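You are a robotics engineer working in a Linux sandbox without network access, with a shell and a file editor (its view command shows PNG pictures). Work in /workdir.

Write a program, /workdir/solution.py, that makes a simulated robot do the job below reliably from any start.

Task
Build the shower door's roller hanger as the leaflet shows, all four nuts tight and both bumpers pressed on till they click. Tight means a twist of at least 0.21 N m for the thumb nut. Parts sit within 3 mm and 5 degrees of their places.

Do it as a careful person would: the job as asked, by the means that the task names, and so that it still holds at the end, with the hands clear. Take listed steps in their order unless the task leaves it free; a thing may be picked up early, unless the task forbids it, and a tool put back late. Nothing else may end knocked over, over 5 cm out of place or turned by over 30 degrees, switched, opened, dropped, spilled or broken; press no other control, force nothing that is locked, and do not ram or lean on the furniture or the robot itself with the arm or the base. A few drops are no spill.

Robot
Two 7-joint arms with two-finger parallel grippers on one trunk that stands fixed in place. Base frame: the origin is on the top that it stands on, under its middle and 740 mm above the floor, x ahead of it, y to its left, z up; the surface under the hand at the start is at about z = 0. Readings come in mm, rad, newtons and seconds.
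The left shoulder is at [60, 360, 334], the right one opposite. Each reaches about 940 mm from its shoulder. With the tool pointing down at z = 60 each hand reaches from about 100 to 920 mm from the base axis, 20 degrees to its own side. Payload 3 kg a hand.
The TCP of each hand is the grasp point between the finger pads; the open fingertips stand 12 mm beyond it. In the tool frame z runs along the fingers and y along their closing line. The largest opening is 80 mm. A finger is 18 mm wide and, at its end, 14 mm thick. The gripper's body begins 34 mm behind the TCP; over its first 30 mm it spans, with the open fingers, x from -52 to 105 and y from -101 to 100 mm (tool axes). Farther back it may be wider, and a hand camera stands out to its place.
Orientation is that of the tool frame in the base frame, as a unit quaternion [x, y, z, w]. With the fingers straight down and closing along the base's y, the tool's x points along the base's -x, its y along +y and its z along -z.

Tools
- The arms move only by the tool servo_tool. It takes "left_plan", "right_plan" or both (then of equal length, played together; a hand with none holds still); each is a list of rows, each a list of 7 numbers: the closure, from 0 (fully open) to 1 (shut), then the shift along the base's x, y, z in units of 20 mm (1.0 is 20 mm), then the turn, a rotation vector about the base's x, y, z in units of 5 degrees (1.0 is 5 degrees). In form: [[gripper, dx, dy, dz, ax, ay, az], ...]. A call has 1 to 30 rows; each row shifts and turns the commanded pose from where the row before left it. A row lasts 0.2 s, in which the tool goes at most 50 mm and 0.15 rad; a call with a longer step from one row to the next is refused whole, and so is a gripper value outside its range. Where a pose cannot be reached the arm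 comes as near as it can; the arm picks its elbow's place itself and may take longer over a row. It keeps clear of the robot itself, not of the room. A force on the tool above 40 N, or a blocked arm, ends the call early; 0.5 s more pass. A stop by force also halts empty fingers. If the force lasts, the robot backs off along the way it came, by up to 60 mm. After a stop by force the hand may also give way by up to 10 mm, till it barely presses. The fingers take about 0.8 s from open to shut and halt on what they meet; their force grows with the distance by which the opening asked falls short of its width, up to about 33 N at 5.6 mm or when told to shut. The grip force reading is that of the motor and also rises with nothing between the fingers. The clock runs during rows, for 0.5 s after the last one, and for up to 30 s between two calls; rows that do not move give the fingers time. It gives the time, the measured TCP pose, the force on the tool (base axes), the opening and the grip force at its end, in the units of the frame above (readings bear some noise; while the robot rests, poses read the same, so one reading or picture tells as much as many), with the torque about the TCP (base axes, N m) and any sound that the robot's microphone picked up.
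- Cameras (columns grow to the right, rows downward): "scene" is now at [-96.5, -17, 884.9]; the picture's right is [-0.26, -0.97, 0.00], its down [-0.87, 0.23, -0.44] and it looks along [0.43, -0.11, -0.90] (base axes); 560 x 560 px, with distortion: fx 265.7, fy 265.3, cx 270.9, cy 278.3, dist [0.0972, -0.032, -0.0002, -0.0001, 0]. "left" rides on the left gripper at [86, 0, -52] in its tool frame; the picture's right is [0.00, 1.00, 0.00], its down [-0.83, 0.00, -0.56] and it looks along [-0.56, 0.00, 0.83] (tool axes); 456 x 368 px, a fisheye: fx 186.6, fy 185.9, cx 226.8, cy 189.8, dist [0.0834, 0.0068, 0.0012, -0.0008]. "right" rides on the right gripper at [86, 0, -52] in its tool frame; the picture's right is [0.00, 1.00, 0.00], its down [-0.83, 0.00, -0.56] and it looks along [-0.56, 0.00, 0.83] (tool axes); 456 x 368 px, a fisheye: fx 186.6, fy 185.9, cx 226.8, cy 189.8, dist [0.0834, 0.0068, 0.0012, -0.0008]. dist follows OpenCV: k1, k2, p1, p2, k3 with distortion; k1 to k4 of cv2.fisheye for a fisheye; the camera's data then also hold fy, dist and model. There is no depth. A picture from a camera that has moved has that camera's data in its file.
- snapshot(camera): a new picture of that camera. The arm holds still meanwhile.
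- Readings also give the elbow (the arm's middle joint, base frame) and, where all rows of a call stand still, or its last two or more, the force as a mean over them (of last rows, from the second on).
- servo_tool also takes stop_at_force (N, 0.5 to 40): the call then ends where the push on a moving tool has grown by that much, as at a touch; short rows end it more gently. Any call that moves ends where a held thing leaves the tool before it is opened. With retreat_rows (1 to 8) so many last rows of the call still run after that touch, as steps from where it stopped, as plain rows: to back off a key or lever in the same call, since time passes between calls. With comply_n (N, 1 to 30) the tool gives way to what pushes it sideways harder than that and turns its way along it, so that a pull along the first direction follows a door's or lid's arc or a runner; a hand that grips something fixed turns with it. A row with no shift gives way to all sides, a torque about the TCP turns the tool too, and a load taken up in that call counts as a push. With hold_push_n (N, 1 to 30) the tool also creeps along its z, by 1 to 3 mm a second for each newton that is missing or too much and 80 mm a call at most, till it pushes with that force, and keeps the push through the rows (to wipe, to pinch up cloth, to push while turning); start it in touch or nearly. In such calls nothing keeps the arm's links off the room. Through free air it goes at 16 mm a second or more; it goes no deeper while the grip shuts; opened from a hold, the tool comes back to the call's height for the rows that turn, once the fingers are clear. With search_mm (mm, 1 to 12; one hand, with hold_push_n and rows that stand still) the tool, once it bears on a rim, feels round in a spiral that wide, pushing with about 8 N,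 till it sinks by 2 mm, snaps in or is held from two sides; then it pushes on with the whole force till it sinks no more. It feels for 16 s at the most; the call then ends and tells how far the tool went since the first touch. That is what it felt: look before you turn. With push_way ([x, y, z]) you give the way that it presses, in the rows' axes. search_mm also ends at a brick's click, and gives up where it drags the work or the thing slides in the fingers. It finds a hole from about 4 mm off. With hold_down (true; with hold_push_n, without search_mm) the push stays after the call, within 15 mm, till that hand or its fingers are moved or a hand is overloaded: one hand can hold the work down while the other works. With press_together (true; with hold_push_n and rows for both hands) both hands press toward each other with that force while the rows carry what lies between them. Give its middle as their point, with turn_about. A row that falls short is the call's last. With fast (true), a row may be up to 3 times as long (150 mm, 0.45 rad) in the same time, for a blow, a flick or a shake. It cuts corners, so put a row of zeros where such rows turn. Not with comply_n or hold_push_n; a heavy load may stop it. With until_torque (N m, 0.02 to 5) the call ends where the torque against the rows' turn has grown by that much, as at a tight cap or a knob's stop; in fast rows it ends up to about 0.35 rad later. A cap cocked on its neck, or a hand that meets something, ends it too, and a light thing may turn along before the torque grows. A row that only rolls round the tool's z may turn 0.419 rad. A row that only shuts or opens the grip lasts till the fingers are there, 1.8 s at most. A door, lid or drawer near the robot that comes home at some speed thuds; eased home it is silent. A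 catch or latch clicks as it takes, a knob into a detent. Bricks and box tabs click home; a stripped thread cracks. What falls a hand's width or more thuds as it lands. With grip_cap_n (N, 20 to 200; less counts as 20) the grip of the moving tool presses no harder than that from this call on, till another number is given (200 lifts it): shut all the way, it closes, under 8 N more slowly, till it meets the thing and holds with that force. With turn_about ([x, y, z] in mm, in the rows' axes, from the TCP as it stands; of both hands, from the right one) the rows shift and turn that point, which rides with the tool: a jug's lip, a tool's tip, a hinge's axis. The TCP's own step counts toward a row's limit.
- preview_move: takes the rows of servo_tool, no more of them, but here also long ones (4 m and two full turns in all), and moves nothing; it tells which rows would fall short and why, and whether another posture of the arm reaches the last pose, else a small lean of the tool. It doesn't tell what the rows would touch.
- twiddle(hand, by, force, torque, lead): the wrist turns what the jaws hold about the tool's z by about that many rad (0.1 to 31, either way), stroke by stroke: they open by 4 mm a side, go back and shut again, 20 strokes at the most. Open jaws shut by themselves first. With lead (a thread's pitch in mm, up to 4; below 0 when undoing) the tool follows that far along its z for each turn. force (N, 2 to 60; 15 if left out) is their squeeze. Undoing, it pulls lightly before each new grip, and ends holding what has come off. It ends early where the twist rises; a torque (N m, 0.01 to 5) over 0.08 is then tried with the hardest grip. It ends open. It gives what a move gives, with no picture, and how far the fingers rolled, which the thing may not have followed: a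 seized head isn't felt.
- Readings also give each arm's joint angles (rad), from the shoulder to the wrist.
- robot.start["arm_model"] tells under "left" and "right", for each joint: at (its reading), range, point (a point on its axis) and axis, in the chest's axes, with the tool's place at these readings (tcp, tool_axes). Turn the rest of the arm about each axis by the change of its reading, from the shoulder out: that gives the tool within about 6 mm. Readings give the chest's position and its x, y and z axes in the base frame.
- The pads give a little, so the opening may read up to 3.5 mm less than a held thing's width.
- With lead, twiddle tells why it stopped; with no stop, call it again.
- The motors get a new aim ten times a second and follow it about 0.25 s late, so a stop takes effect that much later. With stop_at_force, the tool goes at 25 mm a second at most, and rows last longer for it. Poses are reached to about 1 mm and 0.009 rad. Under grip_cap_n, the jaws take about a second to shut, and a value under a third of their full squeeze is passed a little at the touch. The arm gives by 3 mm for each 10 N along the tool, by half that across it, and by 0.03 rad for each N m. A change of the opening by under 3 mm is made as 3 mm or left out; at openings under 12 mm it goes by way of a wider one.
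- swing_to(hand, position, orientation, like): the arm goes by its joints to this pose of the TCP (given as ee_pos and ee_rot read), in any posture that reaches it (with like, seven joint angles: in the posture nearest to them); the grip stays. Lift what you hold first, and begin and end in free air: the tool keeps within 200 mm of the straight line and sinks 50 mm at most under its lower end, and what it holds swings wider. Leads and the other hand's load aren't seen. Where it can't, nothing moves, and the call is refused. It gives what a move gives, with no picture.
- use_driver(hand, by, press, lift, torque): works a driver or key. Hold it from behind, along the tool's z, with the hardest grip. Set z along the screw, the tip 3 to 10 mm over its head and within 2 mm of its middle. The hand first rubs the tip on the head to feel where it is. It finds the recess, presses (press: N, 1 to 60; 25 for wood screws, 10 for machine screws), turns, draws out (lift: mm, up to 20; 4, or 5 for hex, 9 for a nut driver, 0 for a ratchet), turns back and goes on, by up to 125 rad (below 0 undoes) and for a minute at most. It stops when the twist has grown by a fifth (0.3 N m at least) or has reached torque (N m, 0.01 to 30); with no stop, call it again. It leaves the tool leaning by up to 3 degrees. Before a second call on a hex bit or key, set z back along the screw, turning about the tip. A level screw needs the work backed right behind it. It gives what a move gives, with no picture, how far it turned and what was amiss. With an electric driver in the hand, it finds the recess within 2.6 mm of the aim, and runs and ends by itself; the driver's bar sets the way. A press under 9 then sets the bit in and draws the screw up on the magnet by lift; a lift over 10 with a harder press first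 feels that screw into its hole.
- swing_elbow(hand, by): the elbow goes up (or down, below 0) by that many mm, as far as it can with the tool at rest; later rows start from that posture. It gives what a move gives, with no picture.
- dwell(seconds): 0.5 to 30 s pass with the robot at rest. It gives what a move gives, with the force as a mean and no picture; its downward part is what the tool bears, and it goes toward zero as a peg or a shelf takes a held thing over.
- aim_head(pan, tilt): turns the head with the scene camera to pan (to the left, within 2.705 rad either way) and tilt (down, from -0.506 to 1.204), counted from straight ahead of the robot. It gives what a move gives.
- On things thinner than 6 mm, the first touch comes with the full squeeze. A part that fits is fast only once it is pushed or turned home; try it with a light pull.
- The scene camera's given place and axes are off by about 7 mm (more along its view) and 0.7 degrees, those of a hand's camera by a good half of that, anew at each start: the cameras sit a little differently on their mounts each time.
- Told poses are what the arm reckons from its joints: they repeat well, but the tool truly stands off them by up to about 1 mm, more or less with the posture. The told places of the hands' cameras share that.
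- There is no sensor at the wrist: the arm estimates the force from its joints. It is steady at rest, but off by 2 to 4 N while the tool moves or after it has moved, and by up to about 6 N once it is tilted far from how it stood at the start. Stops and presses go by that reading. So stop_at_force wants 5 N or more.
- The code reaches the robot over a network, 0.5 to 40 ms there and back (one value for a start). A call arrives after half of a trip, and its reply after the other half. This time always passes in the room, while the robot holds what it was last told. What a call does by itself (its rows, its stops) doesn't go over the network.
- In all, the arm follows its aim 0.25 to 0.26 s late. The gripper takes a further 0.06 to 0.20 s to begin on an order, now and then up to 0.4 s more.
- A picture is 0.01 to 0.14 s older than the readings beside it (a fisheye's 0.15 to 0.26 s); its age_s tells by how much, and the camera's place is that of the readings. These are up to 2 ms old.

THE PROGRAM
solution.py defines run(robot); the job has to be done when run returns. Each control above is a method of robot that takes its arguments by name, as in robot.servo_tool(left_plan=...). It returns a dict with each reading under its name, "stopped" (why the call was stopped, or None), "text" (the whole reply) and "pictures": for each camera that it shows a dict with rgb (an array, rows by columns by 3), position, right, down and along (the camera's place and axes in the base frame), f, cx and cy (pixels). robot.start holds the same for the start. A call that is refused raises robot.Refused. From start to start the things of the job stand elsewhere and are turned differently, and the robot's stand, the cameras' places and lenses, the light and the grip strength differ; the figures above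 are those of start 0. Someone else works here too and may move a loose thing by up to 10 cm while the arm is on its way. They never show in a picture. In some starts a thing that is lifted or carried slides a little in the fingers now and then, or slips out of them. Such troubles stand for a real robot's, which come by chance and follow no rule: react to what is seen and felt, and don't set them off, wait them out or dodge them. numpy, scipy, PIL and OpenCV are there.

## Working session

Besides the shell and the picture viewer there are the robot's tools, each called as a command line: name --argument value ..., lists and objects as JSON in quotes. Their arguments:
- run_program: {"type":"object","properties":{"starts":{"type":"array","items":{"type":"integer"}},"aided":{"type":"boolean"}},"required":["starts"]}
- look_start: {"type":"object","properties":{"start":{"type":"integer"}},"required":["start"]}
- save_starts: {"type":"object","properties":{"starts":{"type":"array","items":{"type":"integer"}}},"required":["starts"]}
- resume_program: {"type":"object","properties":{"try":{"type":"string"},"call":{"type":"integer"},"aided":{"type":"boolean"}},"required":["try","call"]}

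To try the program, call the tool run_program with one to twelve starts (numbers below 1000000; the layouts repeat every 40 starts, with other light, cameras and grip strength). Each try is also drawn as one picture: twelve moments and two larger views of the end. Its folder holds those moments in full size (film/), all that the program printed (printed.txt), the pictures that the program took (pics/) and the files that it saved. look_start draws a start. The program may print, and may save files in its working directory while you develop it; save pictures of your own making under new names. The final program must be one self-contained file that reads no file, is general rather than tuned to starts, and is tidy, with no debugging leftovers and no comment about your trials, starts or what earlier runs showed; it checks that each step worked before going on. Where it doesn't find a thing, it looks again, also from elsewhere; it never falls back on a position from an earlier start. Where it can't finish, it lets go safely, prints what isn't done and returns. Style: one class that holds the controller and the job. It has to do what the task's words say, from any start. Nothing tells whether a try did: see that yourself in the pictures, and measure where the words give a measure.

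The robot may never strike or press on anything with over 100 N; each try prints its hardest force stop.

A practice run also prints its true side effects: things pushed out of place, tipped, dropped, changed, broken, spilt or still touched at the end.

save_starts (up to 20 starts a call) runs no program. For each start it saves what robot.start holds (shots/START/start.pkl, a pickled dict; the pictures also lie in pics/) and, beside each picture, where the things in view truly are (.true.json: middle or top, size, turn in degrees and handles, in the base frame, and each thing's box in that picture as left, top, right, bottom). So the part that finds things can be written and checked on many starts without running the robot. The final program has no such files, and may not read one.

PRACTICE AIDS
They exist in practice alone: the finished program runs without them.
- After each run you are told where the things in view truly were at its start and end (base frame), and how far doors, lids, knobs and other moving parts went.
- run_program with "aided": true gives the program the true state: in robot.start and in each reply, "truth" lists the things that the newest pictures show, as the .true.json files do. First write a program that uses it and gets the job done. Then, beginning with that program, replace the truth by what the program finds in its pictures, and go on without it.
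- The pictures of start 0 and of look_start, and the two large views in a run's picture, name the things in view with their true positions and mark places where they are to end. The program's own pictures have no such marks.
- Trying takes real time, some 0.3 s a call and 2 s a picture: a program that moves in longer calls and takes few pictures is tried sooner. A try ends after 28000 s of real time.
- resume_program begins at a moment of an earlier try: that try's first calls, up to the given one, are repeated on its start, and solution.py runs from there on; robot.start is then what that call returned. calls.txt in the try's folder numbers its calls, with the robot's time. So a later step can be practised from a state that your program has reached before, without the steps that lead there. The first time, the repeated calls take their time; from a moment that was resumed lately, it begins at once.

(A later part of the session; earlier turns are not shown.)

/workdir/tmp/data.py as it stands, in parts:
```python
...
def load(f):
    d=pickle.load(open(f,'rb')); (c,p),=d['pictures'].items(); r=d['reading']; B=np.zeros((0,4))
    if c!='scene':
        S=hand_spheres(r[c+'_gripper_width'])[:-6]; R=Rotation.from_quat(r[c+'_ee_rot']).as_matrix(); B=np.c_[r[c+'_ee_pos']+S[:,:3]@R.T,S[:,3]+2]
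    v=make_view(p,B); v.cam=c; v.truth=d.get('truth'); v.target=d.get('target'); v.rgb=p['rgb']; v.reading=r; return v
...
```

```bash
cd /workdir && cat src/f0_job.py src/y0_run.py src/z_debug.py
```

```text
    # ------------------------------------------------------------------ the job

    def over_seat(self, seat, pose):
        """The pose, corrected so that the held part is just where it is to sit."""
        goal = self.seated(seat)
        pose = np.array(pose)
        if seat.kind.length:
            pose[3] += wrap(yaw_of(goal) - pose[3], TAU / 2)
        pose[:3] = goal.place - tool_axes(pose) @ self.held.place
        return pose

    def face_seat(self, seat, hands):
        """Brings a hand over the seat and measures the plate from there, or else from higher up.
        Returns the option taken and the view."""
        just_found = False
        for _ in range(3):
            option = self.approach([option for hand in hands for option in self.seat_options(hand, seat, self.seat_lean)])
            if option is None:
                raise Mishap(f"the hand does not get to the seat of the {seat.name}")
            view, expected = self.look(option.hand), self.seated(seat).place
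            if self.held:
                self.check_hold(view)
            if not (self.measure_plate(view) or just_found):
                self.find_plate_again(option.hand)
                just_found = True
            elif np.linalg.norm(self.seated(seat).place - expected) < 8:
                return option, view
        raise Mishap("the hanger plate is not where it was seen")

    def lower(self, seat, pose):
        """Lowers the held part over its stud. If it lands on the stud's end it was well off, if on the shoulder under
        the thread only a little: each try goes to where the stud most likely is after the tries before."""
        hand, kind = self.held.hand, seat.kind
        entered = seat.on_end - 2.2 if kind is NUT else 5 if kind is BUMPER else 8.5
        last = 1.5 if kind.length else 0.5
        offsets = np.mgrid[-3:3.1:0.2, -3:3.1:0.2, 0:1].reshape(3, -1).T
        apart = np.linalg.norm(offsets[:, None] - offsets, axis=-1)
        slides_on, meets_end = np.interp(apart, [0.3, 0.9], [0.92, 0]), np.interp(apart, [0.9, 1.7], [0.04, 0.92])
        odds = np.exp(-np.sum((offsets - [0.2, 0, 0]) ** 2, 1) / 2)
        for _ in range(18):
            best = np.argmax(slides_on @ odds)
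            aim = shifted(pose, turned(pose[3]) @ offsets[best])
            self.glide(hand, shifted(aim, UP * (seat.on_end + 4)), step=15)
            self.settle(hand, shifted(aim, UP * (seat.on_end + 4)))
            self.glide(hand, shifted(aim, last * UP), step=3, stop_at_force=11 if kind is BUMPER else 6)
            height = self.pose(hand)[2] - pose[2]
            self.note("lower", seat.name, offsets[best, 0], offsets[best, 1], height, seat.on_end)
            if height < entered:
                if kind is not NUT and height > last + 1.5:
                    self.glide(hand, shifted(aim, last * UP), step=1.5, stop_at_force=10)
                return aim
            odds *= 1 - slides_on[best]
            if seat.on_end > THREAD + 5:
                odds *= meets_end[best] if height > seat.on_end - 6 else 1 - meets_end[best]
        self.held.doubtful = True
        raise Mishap(f"the {seat.name} does not go on")

    def push(self, hand, pose, force):
        """Pushes down toward this pose till the force has grown by so much; tells whether something clicked."""
        reply = self.glide(hand, shifted(pose, -force / 2.5 * UP), step=1.5, stop_at_force=force)
        self.note("push", force, self.pose(hand)[2] - pose[2], reply.get("heard"))
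        return any(sound in reply["text"] for sound in ("snap", "click"))

    def press_home(self, hand, seat, pose):
        """Presses the bumper on in the grip and then, if it has not clicked, with the shut fingertips on its top."""
        if self.push(hand, pose, 25):
            return
        on_top = by_fingertips(np.r_[self.seated(seat).place + UP * BUMPER.height / 2, pose[3:]])
        self.grip(hand, BUMPER.width + 10)
        self.move(hand, shifted(pose, UP * (seat.on_end + 22)), shifted(on_top, UP * (seat.on_end + 6)), step=15)
        self.grip(hand, 0)
        if not self.push(hand, on_top, 34) and self.pose(hand)[2] - on_top[2] > 1:
            raise Mishap(f"the {seat.name} did not click")

    def turning_range(self, hand, pose, seat):
        """The widest span of yaws, round this pose's, through which the hand can turn over the seat."""
        steps = np.arange(-28, 29)
        poses = pose + np.outer(0.2 * steps, [0, 0, 0, 1, 0])
        costs = self.costs(hand, poses[:, None], NUT.width + 8, self.obstacles(around=self.seated(seat)), daring=5.0)
        blocked = steps[np.isinf(costs) | (np.abs(poses[:, 3] - self.easy_yaw(hand, pose)) > 2.55)]
        low, high = blocked[blocked < 0].max(initial=-29) + 1, blocked[blocked > 0].min(initial=29) - 1
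        if high - low < 4:
            raise Mishap(f"there is no room to turn the {seat.name}")
        return pose[3] + 0.2 * low, pose[3] + 0.2 * high

    def roll(self, hand, start, end):
        """Turns the tool about its own axis as from one pose to the other, and returns how far it turned."""
        before = self.pose(hand)[3]
        count = max(1, int(np.ceil(abs(end[3] - start[3]) / 0.4)))
        self.play(hand, self.rows_through(hand, np.linspace(start, end, count + 1)[1:], start))
        return abs(self.pose(hand)[3] - before)

    def screw_down(self, hand, seat, pose):
        """Turns the nut clockwise in long strokes, following its thread, till it stands the twist that makes it tight."""
        low, high = self.turning_range(hand, pose, seat)
        start, turn = self.pose(hand)[2], 0.0
        due = max(start - pose[2], 0) / PITCH * TAU + 3

        def at(yaw, turn):
            return np.r_[pose[:2], max(start - turn * PITCH / TAU, pose[2]), yaw, pose[4]]

        def wind_to(yaw):
            """Turns the open fingers round the nut, keeping them centred on it."""
            now = self.pose(hand)[3]
            if np.linalg.norm(self.pose(hand)[:3] - at(now, turn)[:3]) > 2:
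                self.settle(hand, at(now, turn))
            self.roll(hand, at(now, turn), at(yaw, turn))
            if np.linalg.norm(self.pose(hand)[:3] - at(yaw, turn)[:3]) > 1:
                self.settle(hand, at(yaw, turn))

        while turn < due + 20 and self.opening(hand) > NUT.width - 5:
            yaw = self.pose(hand)[3]
            stroke = min(max(due - turn, 2), max(yaw - low, 0))
            turn += max(self.roll(hand, at(yaw, turn), at(yaw - stroke, turn + stroke)), 0.1)
            self.note("stroke", stroke, turn, due, self.pose(hand)[:3] - pose[:3], self.reading[hand + "_wrist_force"])
            self.grip(hand, NUT.width + 10)
            if turn > due - 0.2:
                wind_to(np.clip(self.pose(hand)[3], min(low + 1.2, high), max(high - 0.5, low + 0.6)))
                reply = self.call("twiddle", hand=hand, by=0.6, force=60, torque=TIGHT, lead=PITCH)
                self.note("twiddle", reply["stopped"], reply.get("fingers rolled"), reply.get("strokes"), self.pose(hand)[:3] - pose[:3])
                self.set_opening(hand, self.opening(hand))
                if "torque asked" in (reply["stopped"] or ""):
                    return
            wind_to(min(high, low + max(due - turn, 2)))
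            self.grip(hand, 0)
        raise Mishap(f"the {seat.name} does not tighten")

    def height_on_stud(self, seat, view):
        """How far above its seat the view shows the part on its stud, or None if it shows no such part there."""
        part = self.seated(seat)
        offsets = np.mgrid[-0.8:0.9:0.8, -0.8:0.9:0.8, -1:seat.on_end + 1:0.5].reshape(3, -1).T
        scores = edge_match(view, seat.kind, part.place + offsets, part.axes) - (0.01 if seat.kind.length else 0.002) * offsets[:, 2]
        part.place = part.place + offsets[scores.argmax()]
        tint = tinted(colours_at(view, skin(part)), seat.kind).mean()
        self.note("on stud", seat.name, scores.max(), offsets[scores.argmax()], tint)
        return offsets[scores.argmax(), 2] if scores.max() + 0.1 * tint > seat.least_match else None

    def fasten(self, seat, pose):
        """Takes the held part, which is on its stud, all the way home, lets go of it and makes sure that it sits there."""
        hand, self.held = self.held.hand, None
        if seat.kind is NUT:
            self.screw_down(hand, seat, pose)
        elif seat.kind is BUMPER:
            self.press_home(hand, seat, pose)
        if 3 < self.opening(hand) < seat.kind.width + 5:
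            self.grip(hand, seat.kind.width + 9)
        self.move(hand, shifted(self.pose(hand), UP * (TRAVEL_Z - self.pose(hand)[2])), step=20)
        view = self.look(hand)
        self.measure_plate(view)
        height = self.height_on_stud(seat, view)
        if height is None or height > SEEN_SEATED:
            raise Mishap(f"the {seat.name} is not seen in its seat")

    def resume(self, seat):
        """After a mishap the part may be on its stud already: finishes it if so, and tells whether it was."""
        for _ in range(2):
            option, view = self.face_seat(seat, self.seat_hands)
            height, part = self.height_on_stud(seat, view), self.seated(seat)
            if height is None:
                continue
            if height > SEEN_SEATED or seat.kind in (NUT, BUMPER):
                pose = self.grip_poses(option.hand, part, option.stops[1, 3:4], [self.seat_lean])[0]
                part.place = part.place + UP * height
                self.seize(option.hand, part, shifted(pose, UP * height))
                if seat.kind not in (NUT, BUMPER):
                    self.glide(option.hand, shifted(pose, UP), step=1.5, stop_at_force=10)
                self.fasten(seat, pose)
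            return True
        self.begun = None
        self.lose(seat.kind, self.seated(seat).place)
        return False

    def mount(self, seat):
        self.choose_hands(seat)
        if self.begun is seat and not self.held and self.resume(seat):
            return
        self.take(seat.kind)
        option, _ = self.face_seat(seat, [self.held.hand])
        self.begun = seat
        self.fasten(seat, self.lower(seat, self.over_seat(seat, option.stops[1])))

    def recover(self):
        """After a mishap: opens the fingers that carry nothing and lifts the hands clear."""
        for hand in HANDS:
            if not (self.held and self.held.hand == hand) and self.opening(hand) < 60:
                self.grip(hand, self.opening(hand) + 10)
            if self.pose(hand)[2] < TRAVEL_Z - 5:
                self.lift(hand)

    def persist(self, step, *arguments):
        """Tries a step, and again after each mishap as long as that seems safe."""
        for hand in HANDS:
            self.visited[hand].clear()
        for attempt in range(10):
            try:
                if attempt:
                    self.recover()
                return step(*arguments)
            except (Mishap, self.robot.Refused) as mishap:
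                print(f"Trouble: {mishap}.")
                if self.knocks > 4:
                    break
        raise Mishap("a step failed again and again")

    def withdraw(self):
        """Puts down what a hand still holds and takes both hands out of the way."""
        if self.held:
            hand = self.held.hand
            try:
                self.set_down()
            except Mishap:
                if self.held:
                    self.glide(hand, self.pose(hand) * [1, 1, 0, 1, 1], step=5, stop_at_force=6)
                    self.release(12)
        self.recover()
        for hand in HANDS:
            self.park(hand)

    def build(self):
        try:
            for hand in HANDS:
                self.move(hand, raised(self.pose(hand), LEAFLET.top + 70))
            self.get_bearings()
            self.choose_park_poses()
            for hand in HANDS:
                self.persist(self.calibrate, hand)
                self.persist(self.survey, hand, self.plate[:3], self.all_found, 260, True)
            self.note_stands()
            for seat in SEATS:
                self.persist(self.mount, seat)
                self.done.append(seat)
            print("The roller hanger is built.")
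        except (Mishap, self.robot.Refused) as mishap:
            print(f"Giving up: {mishap}. Not done: " + ", ".join(seat.name for seat in SEATS[len(self.done):]) + ".")
        if self.park_poses:
            try:
                self.withdraw()
            except (Mishap, self.robot.Refused) as mishap:
                print(f"The hands are not out of the way: {mishap}.")

    def note(self, *words):
        pass


def run(robot):
    HangerBuilder(robot).build()


import pickle,time,traceback,sys
np.set_printoptions(suppress=True,linewidth=200,precision=2)
NAMES={'axle bush':'bush','door roller':'roller','thick washer':'washer','thumb nut':'nut','pane sleeve':'sleeve','end bumper':'bumper','gasket strip':'gasket','clamp bar':'clamp bar'}
CAP=2400
class Spy:
    def __init__(s,robot,log): s.r=robot; s.start=robot.start; s.Refused=robot.Refused; s.log=log; s.n=0; s.prev=0; s.last=None; s.t=0
    def __getattr__(s,name):
        def f(**k):
            s.n+=1
            if s.t>CAP: raise TimeoutError('cap')
            try: r=getattr(s.r,name)(**k)
            except s.Refused as e: s.log('REFUSED',name,str(e)[:200]); raise
            s.t=r.get('t',s.t)
            if name=='preview_move':
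                s.prev+=1
                if 'fall short' in r['text']: s.log('  preview',list(k)[0][:5],r['text'][:170].replace('\n',' '))
            elif name=='snapshot': s.last=r
            else:
                if name[:5]=='swing': s.log(name,k['hand'],r[k['hand']+'_elbow'],r['stopped'])
                if r.get('stopped') and not('until_torque' in k or 'stop_at_force' in k and 'as was asked' in r['stopped']): s.log('STOPPED',name,r['stopped'][:100],'t',r['t'],*([r[h+k] for h in HANDS for k in ('_ee_pos','_wrist_force','_elbow')] if name!='twiddle' else []))
                if 'heard' in r['text']: s.log('SOUND',[l for l in r['text'].split('\n') if 'heard' in l])
            return r
        return f
class Debug(HangerBuilder):
    def __init__(s,robot):
        s.f=open('log.txt','w'); s.k=0; super().__init__(Spy(robot,s.note))
    def note(s,*w):
        print('%.0f #%d'%(s.reading['t'],s.robot.n),*[round(float(x),2) if isinstance(x,(float,np.floating)) else x for x in w],file=s.f,flush=True)
    def look(s,c):
        v=super().look(c); r=s.robot.last; s.k+=1; who=sys._getframe(1).f_code.co_name; v.k=s.k; v.truth=r.get('truth') or []
        flat=lambda t:None if t is None else {k:(x.name if k=='kind' else x) for k,x in vars(t).items()}
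        pickle.dump(dict(pictures={c:r['pictures'][c]},truth=v.truth,reading={k:x for k,x in s.reading.items() if k.startswith(c) or k=='t'},err=s.camera_error[c],table=v.table,plate=s.plate,leaflet=s.leaflet,held=flat(s.held),done=len(s.done),who=who,astray=set(s.astray),stands=s.stands,things=[flat(t) for t in s.things]),open('v%03d_%s.pkl'%(s.k,who),'wb'))
        if s.held and v.truth:
            C=s.carried(); T=[t for t in v.truth if NAMES.get(t['name'])==C.kind.name]
            if T: t=min(T,key=lambda t:np.linalg.norm(t['centre']-C.place)); s.note('  v%d'%s.k,who,'in hand: truth-belief (tool)',(t['centre']-C.place)@s.axes(c),'tilt',t['tilt'])
        return v
    def update_map(s,v):
        t0=time.process_time(); super().update_map(v)
        s.note('  v%d map'%v.k,v.place.round(),' '.join('%s%d'%(k.name[:3],len(s.loose(k))) for k in KINDS),'cpu',time.process_time()-t0)
    def calibrate(s,h): super().calibrate(h); s.note('cal',h,s.camera_error[h],s.plate)
    def seize(s,h,t,p):
        s.note('seize',h,t.kind.name,t.place,'axis',t.axes[:,2],'score',getattr(t,'score',0),'yaw/lean',p[3:]/DEG); super().seize(h,t,p); s.note('  width',s.opening(h),s.held.place)
    def drag(s,h,t,a,b): s.note('drag',h,t.kind.name,a,b); super().drag(h,t,a,b)
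    def choose_hands(s,seat): super().choose_hands(seat); (len(s.seat_hands)<2 or s.seat_lean) and s.note('  hands',s.seat_hands,s.seat_lean/DEG)
    def set_down(s): s.note('set_down'); super().set_down()
    def mount(s,seat):
        s.note('=====',seat.name)
        try: super().mount(seat)
        except Mishap as e: s.note('MISHAP',e); raise
def run(robot):
    b=Debug(robot)
    try: b.build()
    except TimeoutError: print('CAP at',SEATS[len(b.done)].name)
    except Exception: print(traceback.format_exc()[-600:]); b.note(traceback.format_exc())
    print('t',b.reading['t'],'calls',b.robot.n,'previews',b.robot.prev,'looks',b.k,'cpu',round(time.process_time()))
```

```bash
cd /workdir && cat src/b0_motion.py src/c0_plan.py
```

```text
class HangerBuilder:
    """The controller and the job."""

    def __init__(self, robot):
        self.robot = robot
        self.reading = dict(robot.start)
        self.chest = np.array(robot.start["chest position"], float)
        self.arm = {hand: SimpleNamespace(**{key: np.array(value) for key, value in model.items()})
                    for hand, model in robot.start["arm_model"].items()}
        self.closure = dict.fromkeys(HANDS, 0.0)
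        self.camera_error = {camera: np.zeros(7) for camera in (*HANDS, "scene")}
        self.table_colour = {}
        self.park_poses = {}
        self.parked_spheres = {}
        self.plate = np.zeros(4)
        self.to_wall = None
        self.leaflet = None
        self.leaflet_score = 0.0
        self.things = []
        self.stands = []
        self.astray = set()
        self.bare_spots = set()
        self.visited = {hand: [] for hand in HANDS}
        self.done = []
        self.begun = None
        self.seat_hands = HANDS
        self.seat_lean = 0.0
        self.held = None
        self.last_seen = {}
        self.knocks = 0
        self.random = np.random.default_rng(0)

    # ------------------------------------------------------------------ readings and rows

    def call(self, control, **arguments):
        reply = getattr(self.robot, control)(**arguments)
        self.reading.update(reply)
        held = self.held
        if held and (self.opening(held.hand) < held.least or "left the tool" in (reply["stopped"] or "")):
            self.held = None
            self.lose(held.kind, self.pose(held.hand)[:3])
            raise Mishap(f"the {held.kind.name} slipped out of the fingers")
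        return reply

    def joints(self, hand):
        return np.array(self.reading[hand + "_joint angles"], float)

    def opening(self, hand):
        return float(self.reading[hand + "_gripper_width"])

    def axes(self, hand):
        return Rotation.from_quat(self.reading[hand + "_ee_rot"]).as_matrix()

    def pose(self, hand):
        axes, q = self.axes(hand), self.joints(hand)
        wound = self.sense(hand) * (q[0] + q[2] - q[4] * np.cos(q[5]) - q[6])
        yaw = wound + wrap(np.arctan2(-axes[0, 1], axes[1, 1]) - wound)
        return np.array([*self.reading[hand + "_ee_pos"], yaw, np.arctan2(axes[2, 0], -axes[2, 2])])

    def row(self, hand, shift=(0, 0, 0), turn=(0, 0, 0)):
        return [self.closure[hand], *(float(v) / 20 for v in shift), *(float(v) / (5 * DEG) for v in turn)]

    def rows_through(self, hand, poses, start=None):
        """Rows to these poses from the measured pose, or from the pose given as the start."""
        place, axes = (self.pose(hand)[:3], self.axes(hand)) if start is None else (start[:3], tool_axes(start))
        turns = Rotation.from_matrix(np.concatenate([axes[None], tool_axes(poses)]))
        return [self.row(hand, shift, turn) for shift, turn in
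                zip(np.diff(np.vstack([place, poses[:, :3]]), axis=0), (turns[1:] * turns[:-1].inv()).as_rotvec())]

    def play(self, hand, rows, **options):
        """Plays the rows; a few at a time, with an eye on the elbow, if that could reach the wall."""
        cramped = self.leaflet is not None and self.wall_distance(self.shoulder(hand)) < 400 and len(rows) > 1 and not options
        count = 3 if cramped else 30
        for first in range(0, len(rows), count):
            reply = self.call("servo_tool", **{hand + "_plan": rows[first:first + count]}, **options)
            if reply["stopped"]:
                break
            if cramped:
                self.mind_elbow(hand)
        return reply

    def mind_elbow(self, hand):
        """Brings the elbow back on top if it has drifted toward the wall."""
        postures = np.vstack([self.joints(hand), self.posture(hand, self.pose(hand)[None])[0]])
        centres, radii = self.arm_spheres(hand, postures)
        gap, gap_on_top = (self.room_distance(centres) - radii)[:, 3:].min(1)
        self.note("  elbow", hand, gap, gap_on_top, self.reading[hand + "_elbow"]) if gap < 110 else None
        if gap < min(110, gap_on_top - 25):
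            self.call("swing_elbow", hand=hand, by=200)

    def path(self, hand, stops, step, turn, start=None):
        """Poses from stop to stop; long legs arc round the shoulder instead of cutting by it."""
        centre = self.shoulder(hand)[:2]
        start = self.pose(hand) if start is None else start
        poses = []
        for stop in stops:
            ends = np.array([start, stop], float)
            radius = np.linalg.norm(ends[:, :2] - centre, axis=1)
            bearing = np.arctan2(ends[:, 1] - centre[1], ends[:, 0] - centre[0])
            length = np.linalg.norm(ends[1, :3] - ends[0, :3])
            arcs = np.linalg.norm(ends[1, :2] - ends[0, :2]) > 120
            if arcs:
                length = np.linalg.norm([np.ptp(radius), np.ptp(bearing) * radius.max(), np.ptp(ends[:, 2])])
            count = int(max(1, np.ceil(length / step), np.ceil(np.linalg.norm(ends[1, 3:] - ends[0, 3:]) / turn)))
            leg = np.linspace(*ends, count + 1)[1:]
            if arcs:
                radius, bearing = np.linspace(*radius, count + 1)[1:], np.linspace(*bearing, count + 1)[1:]
                leg[:, :2] = centre + radius[:, None] * np.c_[np.cos(bearing), np.sin(bearing)]
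            poses.append(leg)
            start = ends[1]
        return np.vstack(poses)

    def glide(self, hand, *stops, step=45.0, still=0, **options):
        rows = self.rows_through(hand, self.path(hand, stops, step, 0.13))
        return self.play(hand, rows + [self.row(hand)] * still, **options)

    def set_opening(self, hand, opening):
        self.closure[hand] = float(np.clip(1 - opening / 80, 0, 1))

    def grip(self, hand, opening, **options):
        self.set_opening(hand, opening)
        return self.play(hand, [self.row(hand)], **options)

    # ------------------------------------------------------------------ kinematics and clearance

    def shoulder(self, hand):
        return self.arm[hand].point[0] + self.chest

    def sense(self, hand):
        return np.sign(self.arm[hand].axis[0][2])

    def bearing(self, hand, places):
        offset = np.asarray(places, float)[..., :2] - self.shoulder(hand)[:2]
        return np.arctan2(offset[..., 1], offset[..., 0])

    def forward(self, hand, q):
        """For many postures: points on the joints' axes, those axes, the TCP and the tool's axes."""
        arm = self.arm[hand]
        turn, shift = np.tile(np.eye(3), (len(q), 1, 1)), np.tile(self.chest, (len(q), 1))
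        points, axes = [], []
        for point, axis, angle in zip(arm.point, unit(arm.axis), (q - arm.at).T):
            points.append(turn @ point + shift)
            axes.append(turn @ axis)
            turn = turn @ Rotation.from_rotvec(angle[:, None] * axis).as_matrix()
            shift = points[-1] - turn @ point
        return np.stack(points, 1), np.stack(axes, 1), turn @ arm.tcp + shift, turn @ arm.tool_axes.T

    def posture(self, hand, poses):
        """Joint angles with the elbow on top, and how far they stay from their limits (below 0: out of reach)."""
        axes, sense = tool_axes(poses), self.sense(hand)
        bearing = self.bearing(hand, poses[:, :3] - 200 * axes[..., 2])
        q = np.tile([0, 0.4, 0, 2.1, 0, 0.5, 0], (len(poses), 1))
        q[:, 0], q[:, 6] = sense * bearing, sense * (bearing - poses[:, 3])
        for pull in [0.2] * 8 + [0.0] * 6:
            points, spins, tcp, now = self.forward(hand, q)
            turn = Rotation.from_matrix(axes @ now.transpose(0, 2, 1)).as_rotvec()
            error = np.hstack([(poses[:, :3] - tcp) / 300, turn])
            jacobian = np.concatenate([np.cross(spins, tcp[:, None] - points) / 300, spins], 2)
            untwist = -pull * q * [0, 0, 1, 0, 1, 0, 0]
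            left = error - np.einsum("njk,nj->nk", jacobian, untwist)
            normal = jacobian.transpose(0, 2, 1) @ jacobian + 2e-3 * np.eye(6)
            change = untwist + (jacobian @ np.linalg.solve(normal, left[..., None]))[..., 0]
            q += change / np.maximum(1, np.abs(change).max(1, keepdims=True) / 0.5)
        low, high = self.arm[hand].range.T
        slack = np.minimum(q - low, high - q)
        slack[:, 3] = np.minimum(slack[:, 3], q[:, 3] - 0.65)
        return q, np.where(np.linalg.norm(error, axis=1) < 0.01, slack.min(1), -1.0)

    def arm_spheres(self, hand, q):
        """Spheres that fill the upper arm (the first seven) and the forearm, for many postures."""
        points, axes, _, _ = self.forward(hand, q)
        shoulder, upper, elbow, wrist, flange = (points[:, i] for i in (1, 2, 3, 4, 6))
        fore = elbow + (wrist - elbow) - axes[:, 4] * np.sum((wrist - elbow) * axes[:, 4], -1, keepdims=True)
        centres = [shoulder + side * axes[:, 1] for side in (-70, 0, 70)]
        centres += [shoulder + share * (upper - shoulder) for share in (0.25, 0.5, 0.75, 1.0)]
        centres += [elbow + side * axes[:, 3] for side in (-55, 55)]
        centres += [fore + share * (wrist - fore) for share in (0.0, 0.25, 0.5, 0.75, 1.0)]
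        centres += [wrist + side * axes[:, 5] for side in (-55, 55)]
        return np.stack(centres, 1), np.array([60.0] * 14 + [48.0] * 2)

    def robot_prisms(self):
        """The robot's fixed parts as they are, and the core of them from which it keeps its arms 25 mm away."""
        body = [prism((0, 0), 0, (0, 0), 50, 45), prism((10, 0), 0, (40, 20), 5, 110), prism((-20, 0), 0, (10, 0), 22, 900)]
        core = [prism((0, 0), 0, (0, 0), 29, 36), prism((-27, 0), 0, (0, 0), 14, 108)]
        for hand in HANDS:
            foot = self.shoulder(hand)
            body += [prism(foot, 0, (0, 0), 58, 390), prism(foot - [70, 0, 0], 0, (65, 74), 20, 18)]
            core += [prism(foot, 0, (0, 0), 74, 140), prism(foot - [60, 0, 0], 0, (60, 0), 76, 87),
                     prism(foot - [97, 0, 0], 0, (70, 0), 89.5, 20)]
        return body, core

    def leaflet_distance(self, points):
        x, y, yaw = self.leaflet
        foot = np.array([x, y, LEAFLET.foot])
        outline = prism(foot + LEAFLET.half[0] * heading(yaw), yaw, LEAFLET.half, 0, LEAFLET.top)
        normal = np.cos(LEAFLET.slope) * UP - np.sin(LEAFLET.slope) * heading(yaw)
        return np.maximum(prism_distance(points, outline)[..., 0], (points - foot) @ normal)

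    def wall_distance(self, points):
        """A wall may stand right behind the leaflet."""
        return 2 * LEAFLET.half[0] - (points[..., :2] - self.leaflet[:2]) @ self.to_wall

    def room_distance(self, points):
        return np.minimum(self.leaflet_distance(points), self.wall_distance(points))

    def clearance(self, hand, poses, opening, prisms=()):
        """For each pose: the joints' slack and the gaps to the robot itself, to the room and to the table and things."""
        q, slack = self.posture(hand, poses)
        spheres = hand_spheres(opening)
        load = spheres_of(self.held) if self.held and self.held.hand == hand and self.held.kind.length else spheres[:0]
        spheres = np.vstack([load, spheres])
        centres = poses[:, None, :3] + spheres[:, :3] @ tool_axes(poses).transpose(0, 2, 1)
        arm, arm_radii = self.arm_spheres(hand, q)
        moving, radii = np.concatenate([centres, arm[:, 7:]], 1), np.r_[spheres[:, 3], arm_radii[7:]]
        fingers = np.r_[spheres[:, 2] > -30, np.zeros(len(arm_radii) - 7, bool)]
        slimmer = np.r_[np.where(spheres[:, 2] > -30, 4.5, 0) + np.where(spheres[:, 2] < -100, 3, 0), 18 + 0 * arm_radii[7:]]
        body, core = (prism_distance(moving, parts).min(-1) for parts in self.robot_prisms())
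        to_robot = np.minimum(body - 3, core + slimmer - 25)
        if OTHER[hand] in self.parked_spheres:
            parked = self.parked_spheres[OTHER[hand]]
            apart = np.linalg.norm(moving[:, :, None] - parked[:, :3], axis=-1) - parked[:, 3]
            to_robot = np.minimum(to_robot, apart.min(-1) - 25)
        to_own = np.linalg.norm(centres[:, :, None] - arm[:, None, :7], axis=-1).min(-1) - 72 - spheres[:, 3]
        to_things = np.minimum(prism_distance(moving, prisms).min(-1, initial=999), np.where(fingers, 999, moving[..., 2]))
        leaflet, wall = ((distance(moving) - radii).min(1) for distance in (self.leaflet_distance, self.wall_distance))
        return SimpleNamespace(slack=slack, robot=np.minimum((to_robot - radii).min(1), to_own.min(1)), leaflet=leaflet,
                               wall=wall, room=np.minimum(leaflet, wall), things=(to_things - radii)[:, len(load):].min(1))

    # ------------------------------------------------------------------ choosing poses and ways

    def easy_yaw(self, hand, places):
        """The yaw at which the wrist is in the middle of its range."""
        return self.bearing(hand, places) - self.sense(hand) * self.arm[hand].range[6].mean()

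    def poses_at(self, hand, place, yaws, leans):
        """All these yaws with all these leans, the wrist wound as little as can be."""
        yaws, leans = (grid.ravel() for grid in np.meshgrid(yaws, leans))
        easy = self.easy_yaw(hand, place)
        return np.c_[np.tile(place, (len(yaws), 1)), easy + wrap(yaws - easy), leans]

    def on_plate(self, point):
        return self.plate[:3] + turned(self.plate[3]) @ point

    def seated(self, seat):
        """The part as it is to sit."""
        return SimpleNamespace(kind=seat.kind, place=self.on_plate(seat.middle), axes=turned(self.plate[3] + TAU / 4))

    def plate_prism(self):
        return prism(self.plate, self.plate[3], np.array(PLATE.half) - PLATE.corner, PLATE.corner, PLATE.top)

    def obstacles(self, around=None):
        """All that stands on the table, but for this part and what it lies on or goes over."""
        studs = [prism(self.on_plate([x, side * y, 0]), 0, (0, 0), 4, top)
                 for x, y, top in (AXLE_STUD, CLAMP_STUD, PIN) for side in (1, -1)]
        parts = [prism_of(thing) for thing in self.things + [self.seated(seat) for seat in self.done]]
        prisms = np.array([self.plate_prism(), *studs, *parts, *self.stands])
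        return prisms if around is None else prisms[prism_distance(around.place * [1, 1, 0], prisms) > 0]

    def costs(self, hand, moves, opening, prisms, daring=0.0):
        """How awkward each move (a list of poses) is; infinite where it would touch something or is out of reach.
        Daring lets it come that much nearer to the robot, which then has the last word."""
        gaps = self.clearance(hand, moves.reshape(-1, 5), opening, prisms)
        slack, robot, room, things = (gap.reshape(len(moves), -1).min(1)
                                      for gap in (gaps.slack, gaps.robot, gaps.room, gaps.things))
        cost = (np.maximum(0.4 - slack, 0) * 8 + np.maximum(45 - robot, 0) / 12 + np.maximum(10 - robot, 0) / 3
                + np.maximum(40 - room, 0) / 15 + np.maximum(12 - things, 0) / 4 + 0.6 * self.parked(hand)
                + 0.2 * np.abs(moves[:, 0, 3] - self.easy_yaw(hand, moves[:, 0])))
        return np.where((slack > 0.04) & (robot > -daring) & (room > 8) & (things > 1.5), cost, np.inf)

    def options(self, hand, moves, opening, prisms, extra=0.0, daring=0.0, thing=None):
        """The moves that can be made. Those like one that was tried for this step before cost more."""
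        costs = self.costs(hand, moves, opening, prisms, daring) + extra
        for pose in self.visited[hand]:
            costs += 1.5 * np.all(np.abs(moves[:, -1] - pose) < [20, 20, 20, 0.4, 0.15], 1)
        return [SimpleNamespace(hand=hand, stops=stops, opening=opening, cost=cost, thing=thing)
                for stops, cost in zip(moves, costs) if np.isfinite(cost)]

    def routes(self, hand, goal, opening, winding):
        """Ways from the present pose to the goal that keep clear of things, the simplest first."""
        start, prisms = self.pose(hand), self.obstacles()

        def gaps(poses):
            gaps = self.clearance(hand, poses, opening, prisms)
            return np.c_[100 * gaps.slack, gaps.robot, gaps.leaflet, gaps.wall, gaps.things]

        limits = np.minimum([5, 0, 20, 20, 8], gaps(np.array([start, goal])).min(0) - 3)

        def clear_part(start, stops):
            """The poses of a way as far as it is clear, and whether that is all of it."""
            poses = self.path(hand, stops, 30, 0.2, start)
            clear = np.logical_and.accumulate(np.all(gaps(poses) >= limits, 1))
            return poses[clear], clear[-1]

        for stops in chain(self.plain_ways(hand, start, goal), self.winding_ways(hand, start, goal, clear_part) if winding else ()):
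            if clear_part(start, stops)[1]:
                yield stops

    def plain_ways(self, hand, start, goal):
        if np.linalg.norm(goal[:2] - start[:2]) < 30 and np.abs(goal[3:] - start[3:]).max() < 0.3:
            yield [goal]
        for height in (TRAVEL_Z, 170, 280):
            yield [raised(start, height), raised(goal, height), goal]
        for height in (130, 280, 400):
            for radius in (430, 310, 540):
                ring = [np.r_[(self.shoulder(hand) + radius * heading(self.bearing(hand, end)))[:2], height, end[3], end[4] / 2]
                        for end in (start, goal)]
                yield [raised(start, min(height, 280)), *ring, raised(goal, min(height, 280)), goal]
        drawn_in = [self.drawn_in(hand, end) for end in (start, goal)]
        for first, last in product((130, 280, 450), repeat=2):
            yield [raised(start, first), *drawn_in, raised(goal, last), goal]

    def drawn_in(self, hand, place):
        """The pose on the bearing of this place in which the arm is folded up enough to pass the head's mast."""
        bearing = self.bearing(hand, place)
        return np.r_[(self.shoulder(hand) + 230 * heading(bearing))[:2], 450, bearing, 0]

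    def winding_ways(self, hand, start, goal, clear_part):
        """Ways found by growing a tree of clear legs at random from each end till the two trees meet."""
        def grow(tree, target):
            branch = min(tree, key=lambda branch: np.linalg.norm((branch[-1] - target) * [1, 1, 1, 120, 200]))
            poses, reached = clear_part(branch[-1], [target])
            tree += [branch + [pose] for pose in poses[-1:]]
            return len(poses), reached

        trees = None
        for turn in range(500):
            trees = trees or [[[end], [end, raised(end, TRAVEL_Z)]] for end in (start, goal)]
            tree, other = trees[turn % 2], trees[1 - turn % 2]
            target = tree[self.random.integers(len(tree))][-1]
            if self.random.random() < 0.2:
                target = self.drawn_in(hand, target)
            else:
                target = target + self.random.normal(size=5) * [130, 130, 110, 0.6, 0.35]
                target[2], target[4] = np.clip(target[2], TRAVEL_Z, 600), np.clip(target[4], LEANS[0], LEANS[-1])
            if grow(tree, target)[0] and grow(other, tree[-1][-1])[1]:
                way, stops, trees = trees[0][-1] + trees[1][-1][-2::-1], [], None
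                while len(way) > 1:
                    way = way[next((i for i in range(len(way) - 1, 1, -1) if clear_part(way[0], [way[i]])[1]), 1):]
                    stops.append(way[0])
                yield stops

    def objection(self, hand, stops):
        """What the robot itself has against following these stops from where it is, or None."""
        for coarse in (1.0, 1.4, 2.0, 3.0):
            poses = self.path(hand, stops, 60 * coarse, 0.4 * coarse)
            if len(poses) <= 30:
                break
        try:
            text = self.robot.preview_move(**{hand + "_plan": self.rows_through(hand, poses)})["text"]
        except self.robot.Refused as refusal:
            return str(refusal)
        return text if "fall short" in text else None

    def arrived(self, hand, goal):
        error = self.pose(hand) - goal
        return np.linalg.norm(error[:3]) < 6 and np.abs(wrap(error[3:])).max() < 0.06

    def move(self, hand, *stops, **options):
        """A move through free air."""
        if self.glide(hand, *stops, **options)["stopped"]:
            self.knocks += 1
            raise Mishap(f"the {hand} arm was stopped on its way")
        return self.arrived(hand, stops[-1])

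    def travel(self, hand, stops, opening, winding):
        """Goes to the first of the stops, if the arm can get there and on through the others."""
        for route in islice(self.routes(hand, stops[0], opening, winding), 6 if winding else 3):
            objection = self.objection(hand, [*route, *stops[1:]])
            if objection is None:
                if not self.held:
                    self.set_opening(hand, opening)
                return self.move(hand, *route, step=25.0 if self.held else 45.0)
            if "no clear posture" in objection:
                break
        return False

    def approach(self, options):
        """Goes to the start of the best option that an arm can follow, and returns that option."""
        options = sorted(options, key=lambda option: option.cost)
        for winding, hand in product((False, True), dict.fromkeys(option.hand for option in options)):
            self.park(OTHER[hand])
            for fresh_posture in (False, True):
                if fresh_posture and not self.untwist(hand):
                    break
                for option in [option for option in options if option.hand == hand][:2 if winding else 10]:
                    self.visited[hand].append(option.stops[-1])
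                    if self.travel(hand, option.stops, option.opening, winding):
                        return option
        return None

    def untwist(self, hand):
        """The elbow drifts aside over many moves: brings it back on top if it has, and tells whether it had."""
        if np.abs(self.joints(hand)[[2, 4]]).max() < 0.35 and self.parked(hand):
            return False
        self.park(hand, limit=0.35)
        return True

    def choose_park_poses(self):
        """For each arm a pose out of the other's way: out to its side, or high up if the wall is there."""
        for hand in HANDS:
            side = np.sign(self.shoulder(hand)[1])
            for bearing, radius, height in ((90, 480, 300), (65, 480, 300), (0, 300, 620), (-30, 300, 620), (-60, 300, 620)):
                pose = np.r_[(self.shoulder(hand) + radius * heading(side * bearing * DEG))[:2], height, side * bearing * DEG, 0]
                if self.clearance(hand, pose[None], 80).room[0] > 60:
                    break
            centres, radii = self.arm_spheres(hand, self.posture(hand, pose[None])[0])
            self.park_poses[hand] = pose
            self.parked_spheres[hand] = np.vstack([np.c_[centres[0], radii], np.r_[pose[:3] + 90 * UP, 115]])

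    def parked(self, hand):
        return np.linalg.norm(self.pose(hand)[:3] - self.park_poses[hand][:3]) < 30

    def park(self, hand, limit=1.0):
        """Takes the arm out of the other's way, and there gives it a fresh posture if it is twisted past the limit."""
        goal = self.park_poses[hand]
        if not self.parked(hand) and not self.travel(hand, [goal], self.opening(hand), winding=True):
            self.move(hand, shifted(self.pose(hand), UP * max(0, 320 - self.pose(hand)[2])))
        if not self.parked(hand) or np.abs(self.joints(hand)[[2, 4]]).max() > limit:
            try:
                self.call("swing_to", hand=hand, position=goal[:3].tolist(), like=self.posture(hand, goal[None])[0][0].tolist(),
                          orientation=Rotation.from_matrix(tool_axes(goal)).as_quat().tolist())
            except self.robot.Refused:
                if not self.parked(hand):
                    raise
```

```bash
cd /workdir && grep -n "===== gasket" runs/025_start34/log.txt | head -2; awk '/===== gasket/{f=1} f' runs/025_start34/log.txt | cut -c1-230 | head -50; cat runs/025_start34/printed.txt
```

```text
127:643 #445 ===== gasket (clamp studs)
133:662 #460 ===== gasket (clamp studs)
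643 #445 ===== gasket (clamp studs)
648 #449   v49 map [ 329. -167.  126.] gas1 cla1 rol0 was0 bus0 sle2 nut2 bum2 cpu 0.53
648 #449 seize left gasket [ 339.29 -253.58   14.  ] axis [0. 0. 1.] score 0.68 yaw/lean [-83.   0.]
655 #455   width 30.8 [-0.64 -0.    9.71]
656 #458 STOPPED servo_tool stopped in row 15 (left hand): the held thing left the tool; the commanded pose is now the measured  t 660.1 [298.5, 52.8, 90.3] [1.1, -3.2, 1.3] [156.1, 294.0, 639.1] [60.4, -839.4, 299.7] [1.9, 0.6, -
660 #458 MISHAP the gasket slipped out of the fingers
662 #460 ===== gasket (clamp studs)
664 #464   v50 map [321.  82. 225.] gas1 cla1 rol0 was0 bus0 sle2 nut2 bum2 cpu 1.74
669 #468   v51 map [323. 137. 123.] gas1 cla1 rol0 was0 bus0 sle2 nut2 bum2 cpu 0.87
669 #468 seize left gasket [321.11  48.7   10.  ] axis [0. 0. 1.] score 0.51 yaw/lean [-91.3   0. ]
676 #473 MISHAP the fingers did not close on the gasket
679 #476 ===== gasket (clamp studs)
682 #480   v52 map [320.  81. 226.] gas0 cla1 rol0 was0 bus0 sle2 nut2 bum2 cpu 1.85
687 #484   v53 map [ 402. -159.  225.] gas0 cla1 rol0 was0 bus0 sle2 nut2 bum2 cpu 1.54
693 #488   v54 map [320.  81. 236.] gas0 cla1 rol0 was0 bus0 sle2 nut1 bum3 cpu 1.62
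698 #492   v55 map [ 319. -238.  235.] gas0 cla1 rol0 was0 bus0 sle2 nut2 bum2 cpu 1.75
706 #496   v56 map [240. 322. 235.] gas0 cla1 rol0 was0 bus0 sle2 nut2 bum2 cpu 1.05
711 #500   v57 map [ 80. -79. 236.] gas0 cla1 rol0 was0 bus0 sle2 nut2 bum2 cpu 1.23
718 #504   v58 map [562. 322. 236.] gas0 cla1 rol0 was0 bus0 sle2 nut2 bum2 cpu 1.25
723 #508   v59 map [562. -79. 235.] gas0 cla1 rol0 was0 bus0 sle2 nut2 bum2 cpu 1.39
734 #513   v60 map [-78. 161. 236.] gas0 cla1 rol0 was0 bus0 sle2 nut2 bum2 cpu 0.94
746 #518   v61 map [ 562. -404.  236.] gas0 cla1 rol0 was0 bus0 sle2 nut2 bum2 cpu 1.25
757 #523   v62 map [400. 641. 236.] gas0 cla1 rol0 was0 bus0 sle2 nut2 bum2 cpu 1.1
764 #527   v63 map [  1. 560. 236.] gas0 cla1 rol0 was0 bus0 sle2 nut2 bum2 cpu 1.04
777 #532   v64 map [ 238. -400.  235.] gas0 cla1 rol0 was0 bus0 sle2 nut2 bum2 cpu 1.09
790 #536 swing_to left [58.2, 390.0, 658.9] None
809 #541   v65 map [-158. -160.  235.] gas0 cla1 rol0 was0 bus0 sle2 nut2 bum2 cpu 0.89
825 #545 swing_to left [55.9, 389.9, 659.1] None
836 #550   v66 map [641. 561. 235.] gas0 cla1 rol0 was0 bus0 sle2 nut2 bum2 cpu 1.27
863 #558   v67 map [-159. -402.  236.] gas0 cla1 rol0 was0 bus0 sle2 nut3 bum2 cpu 0.9
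863 #559   preview left_ left hand would fall short: row 5, 6, 7, 8, 9, 10, 11, 12, 13, 14, 15, 16, 17, 18, 19, 20, 21, 22 (row 5: the arm would meet the robot's body; short by 87.0 mm and 0.122 
904 #569   v68 map [ 400. -481.  236.] gas0 cla1 rol0 was0 bus0 sle2 nut4 bum2 cpu 1.33
918 #574   v69 map [ -1. 719. 236.] gas0 cla1 rol0 was0 bus0 sle2 nut4 bum2 cpu 1.09
930 #579   v70 map [ 480. -320.  235.] gas0 cla1 rol0 was0 bus0 sle2 nut4 bum2 cpu 1.17
939 #583   v71 map [240. 481. 235.] gas0 cla1 rol0 was0 bus0 sle2 nut4 bum2 cpu 1.18
943 #587   v72 map [319. 400. 235.] gas0 cla1 rol0 was0 bus0 sle2 nut4 bum2 cpu 1.03
956 #593   v73 map [321.  83. 234.] gas0 cla1 rol0 was0 bus0 sle2 nut4 bum2 cpu 1.58
961 #597   v74 map [ 399. -158.  234.] gas0 cla1 rol0 was0 bus0 sle2 nut4 bum2 cpu 1.52
968 #601   v75 map [239. 322. 234.] gas0 cla1 rol0 was0 bus0 sle2 nut4 bum2 cpu 0.88
972 #605   v76 map [ 79. -81. 235.] gas0 cla1 rol0 was0 bus0 sle2 nut4 bum2 cpu 1.15
980 #609   v77 map [562. 317. 234.] gas0 cla1 rol0 was0 bus0 sle2 nut4 bum2 cpu 1.21
994 #613 swing_to right [57.0, -390.1, 659.1] None
1011 #618   v78 map [-77. 160. 233.] gas0 cla1 rol0 was0 bus0 sle2 nut4 bum2 cpu 0.91
1011 #619   preview right right hand would fall short: row 2, 3, 4, 5, 6, 7, 8, 9, 10, 11, 12, 13, 14, 15, 16, 17, 18, 19, 20, 21, 22, 23, 24, 25, 26, 27, 28, 29 (row 2: the arm would meet the rob
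1034 #624 swing_to right [56.9, -390.0, 659.1] None
1041 #628   v79 map [ 318. -399.  235.] gas0 cla1 rol0 was0 bus0 sle2 nut3 bum2 cpu 1.36
1047 #632   v80 map [ 642. -319.  235.] gas0 cla1 rol0 was0 bus0 sle2 nut3 bum2 cpu 1.15
1064 #638   v81 map [401. 482. 235.] gas0 cla1 rol0 was0 bus0 sle2 nut3 bum2 cpu 1.27
1078 #643   v82 map [-159. -163.  233.] gas0 cla1 rol0 was0 bus0 sle2 nut2 bum2 cpu 0.94
1091 #648   v83 map [   1. -557.  235.] gas0 cla1 rol0 was0 bus0 sle2 nut2 bum2 cpu 0.89
Trouble: the nut slipped out of the fingers.
Trouble: the gasket slipped out of the fingers.
Trouble: the fingers did not close on the gasket.
Trouble: it found no way there; nothing moved.
Trouble: it found no way there; nothing moved.
CAP at gasket (clamp studs)
t 2409.9 calls 1190 previews 233 looks 177 cpu 366
```

```bash
cd /workdir/tmp && cat views.py && python3 -c "
from views import *
import pickle
for k in ('v050_look_from','v051_pick','v052_look_from','v054_look_from'):
    d=pickle.load(open('../runs/025_start34/%s.pkl'%k,'rb'))
    print(k,[t for t in d['truth'] if 'gasket' in t['name'] or 'plate' in t['name']], d['plate'])
ims=[]
import cv2,numpy as np
for k in ('v050_look_from','v051_pick','v052_look_from'):
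    d=pickle.load(open('../runs/025_start34/%s.pkl'%k,'rb'))
    im=list(d['pictures'].values())[0]['rgb']
    ims.append(cv2.resize(im[60:330,80:380],None,fx=2,fy=2,interpolation=cv2.INTER_CUBIC))
cv2.imwrite('o1.png',np.hstack(ims)[...,::-1])
"
```

```text
import sys,pickle,glob,os,time; sys.path.insert(0,'/workdir/tmp')
os.system('cd /workdir; cat src/[a-y]*.py > tmp/mod.py')
from mod import *
np.set_printoptions(suppress=True,linewidth=170,precision=2)
NAMES={'axle bush':'bush','door roller':'roller','thick washer':'washer','thumb nut':'nut','pane sleeve':'sleeve','end bumper':'bumper','gasket strip':'gasket','clamp bar':'clamp bar'}
KIND={k.name:k for k in KINDS}
def state(f):
    """builder in the state of this saved view, and the view"""
    d=pickle.load(open(f,'rb')); (c,p),=d['pictures'].items(); n=int(f.split('start')[-1].split('/')[0])%40
    b=HangerBuilder(SimpleNamespace(start=pickle.load(open(f'/workdir/shots/{n}/start.pkl','rb'))))
    b.reading.update(d['reading']); b.camera_error[c]=d['err']; b.table_colour[c]=d['table']; b.plate=d['plate']; b.leaflet=d['leaflet']; b.to_wall=heading(b.plate[3])[:2]
    un=lambda t:None if t is None else SimpleNamespace(**{**t,'kind':KIND[t['kind']]})
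    b.held=un(d['held']); b.things=[un(t) for t in d['things']]; b.done=SEATS[:d['done']]; b.astray=set(d['astray']); b.stands=d.get('stands',[])
    v=b.view_of(c,p); v.rgb=p['rgb']; v.truth=d['truth']; v.t=d['reading']['t']; v.who=d['who']
    return b,v
def crop(v,centre,things=(),half=60,scale=3,text=''):
    u=project(v,np.array(centre,float)); im=np.ascontiguousarray(v.rgb)
    M=np.array([[scale,0,scale*(half-u[0])],[0,scale,scale*(half-u[1])]]); im=cv2.warpAffine(im,M,(2*half*scale,)*2,flags=cv2.INTER_CUBIC)
    for t,col in zip(things,[(255,0,0),(0,255,0),(0,128,255),(255,255,0)]*9):
        P,_,F=contour(t.kind,t.place[None],t.axes,v.place)
        for p in project(v,P[0][F[0]]): cv2.circle(im,tuple(int(round(x)) for x in M@np.r_[p,1]),1,col,-1)
    cv2.putText(im,text,(3,14),0,0.45,(255,255,0),1); return im
def sheet(ims,out,cols=5):
    from PIL import Image
    ims=list(ims)+[0*ims[0]]*(-len(ims)%cols); Image.fromarray(np.vstack([np.hstack(ims[i:i+cols]) for i in range(0,len(ims),cols)])).save(out)
v050_look_from [{'name': 'gasket strip', 'centre': [320.0, 51.0, 20.0], 'size': [140.0, 32.0, 4.0], 'yaw': -91.0, 'tilt': 141, 'foot_top_z': [8.0, 31.0]}] [331.69  51.89   0.86  -0.04]
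v051_pick [{'name': 'gasket strip', 'centre': [320.0, 51.0, 20.0], 'size': [140.0, 32.0, 4.0], 'yaw': -91.0, 'tilt': 141, 'foot_top_z': [8.0, 31.0]}] [331.69  51.89   0.86  -0.04]
v052_look_from [{'name': 'gasket strip', 'centre': [322.0, 51.0, 24.0], 'size': [140.0, 32.0, 4.0], 'yaw': -91.0, 'tilt': 90, 'foot_top_z': [8.0, 40.0]}] [331.69  51.89   0.86  -0.04]
v054_look_from [{'name': 'gasket strip', 'centre': [322.0, 51.0, 24.0], 'size': [140.0, 32.0, 4.0], 'yaw': -91.0, 'tilt': 90, 'foot_top_z': [8.0, 40.0]}] [331.69  51.89   0.86  -0.04]
```

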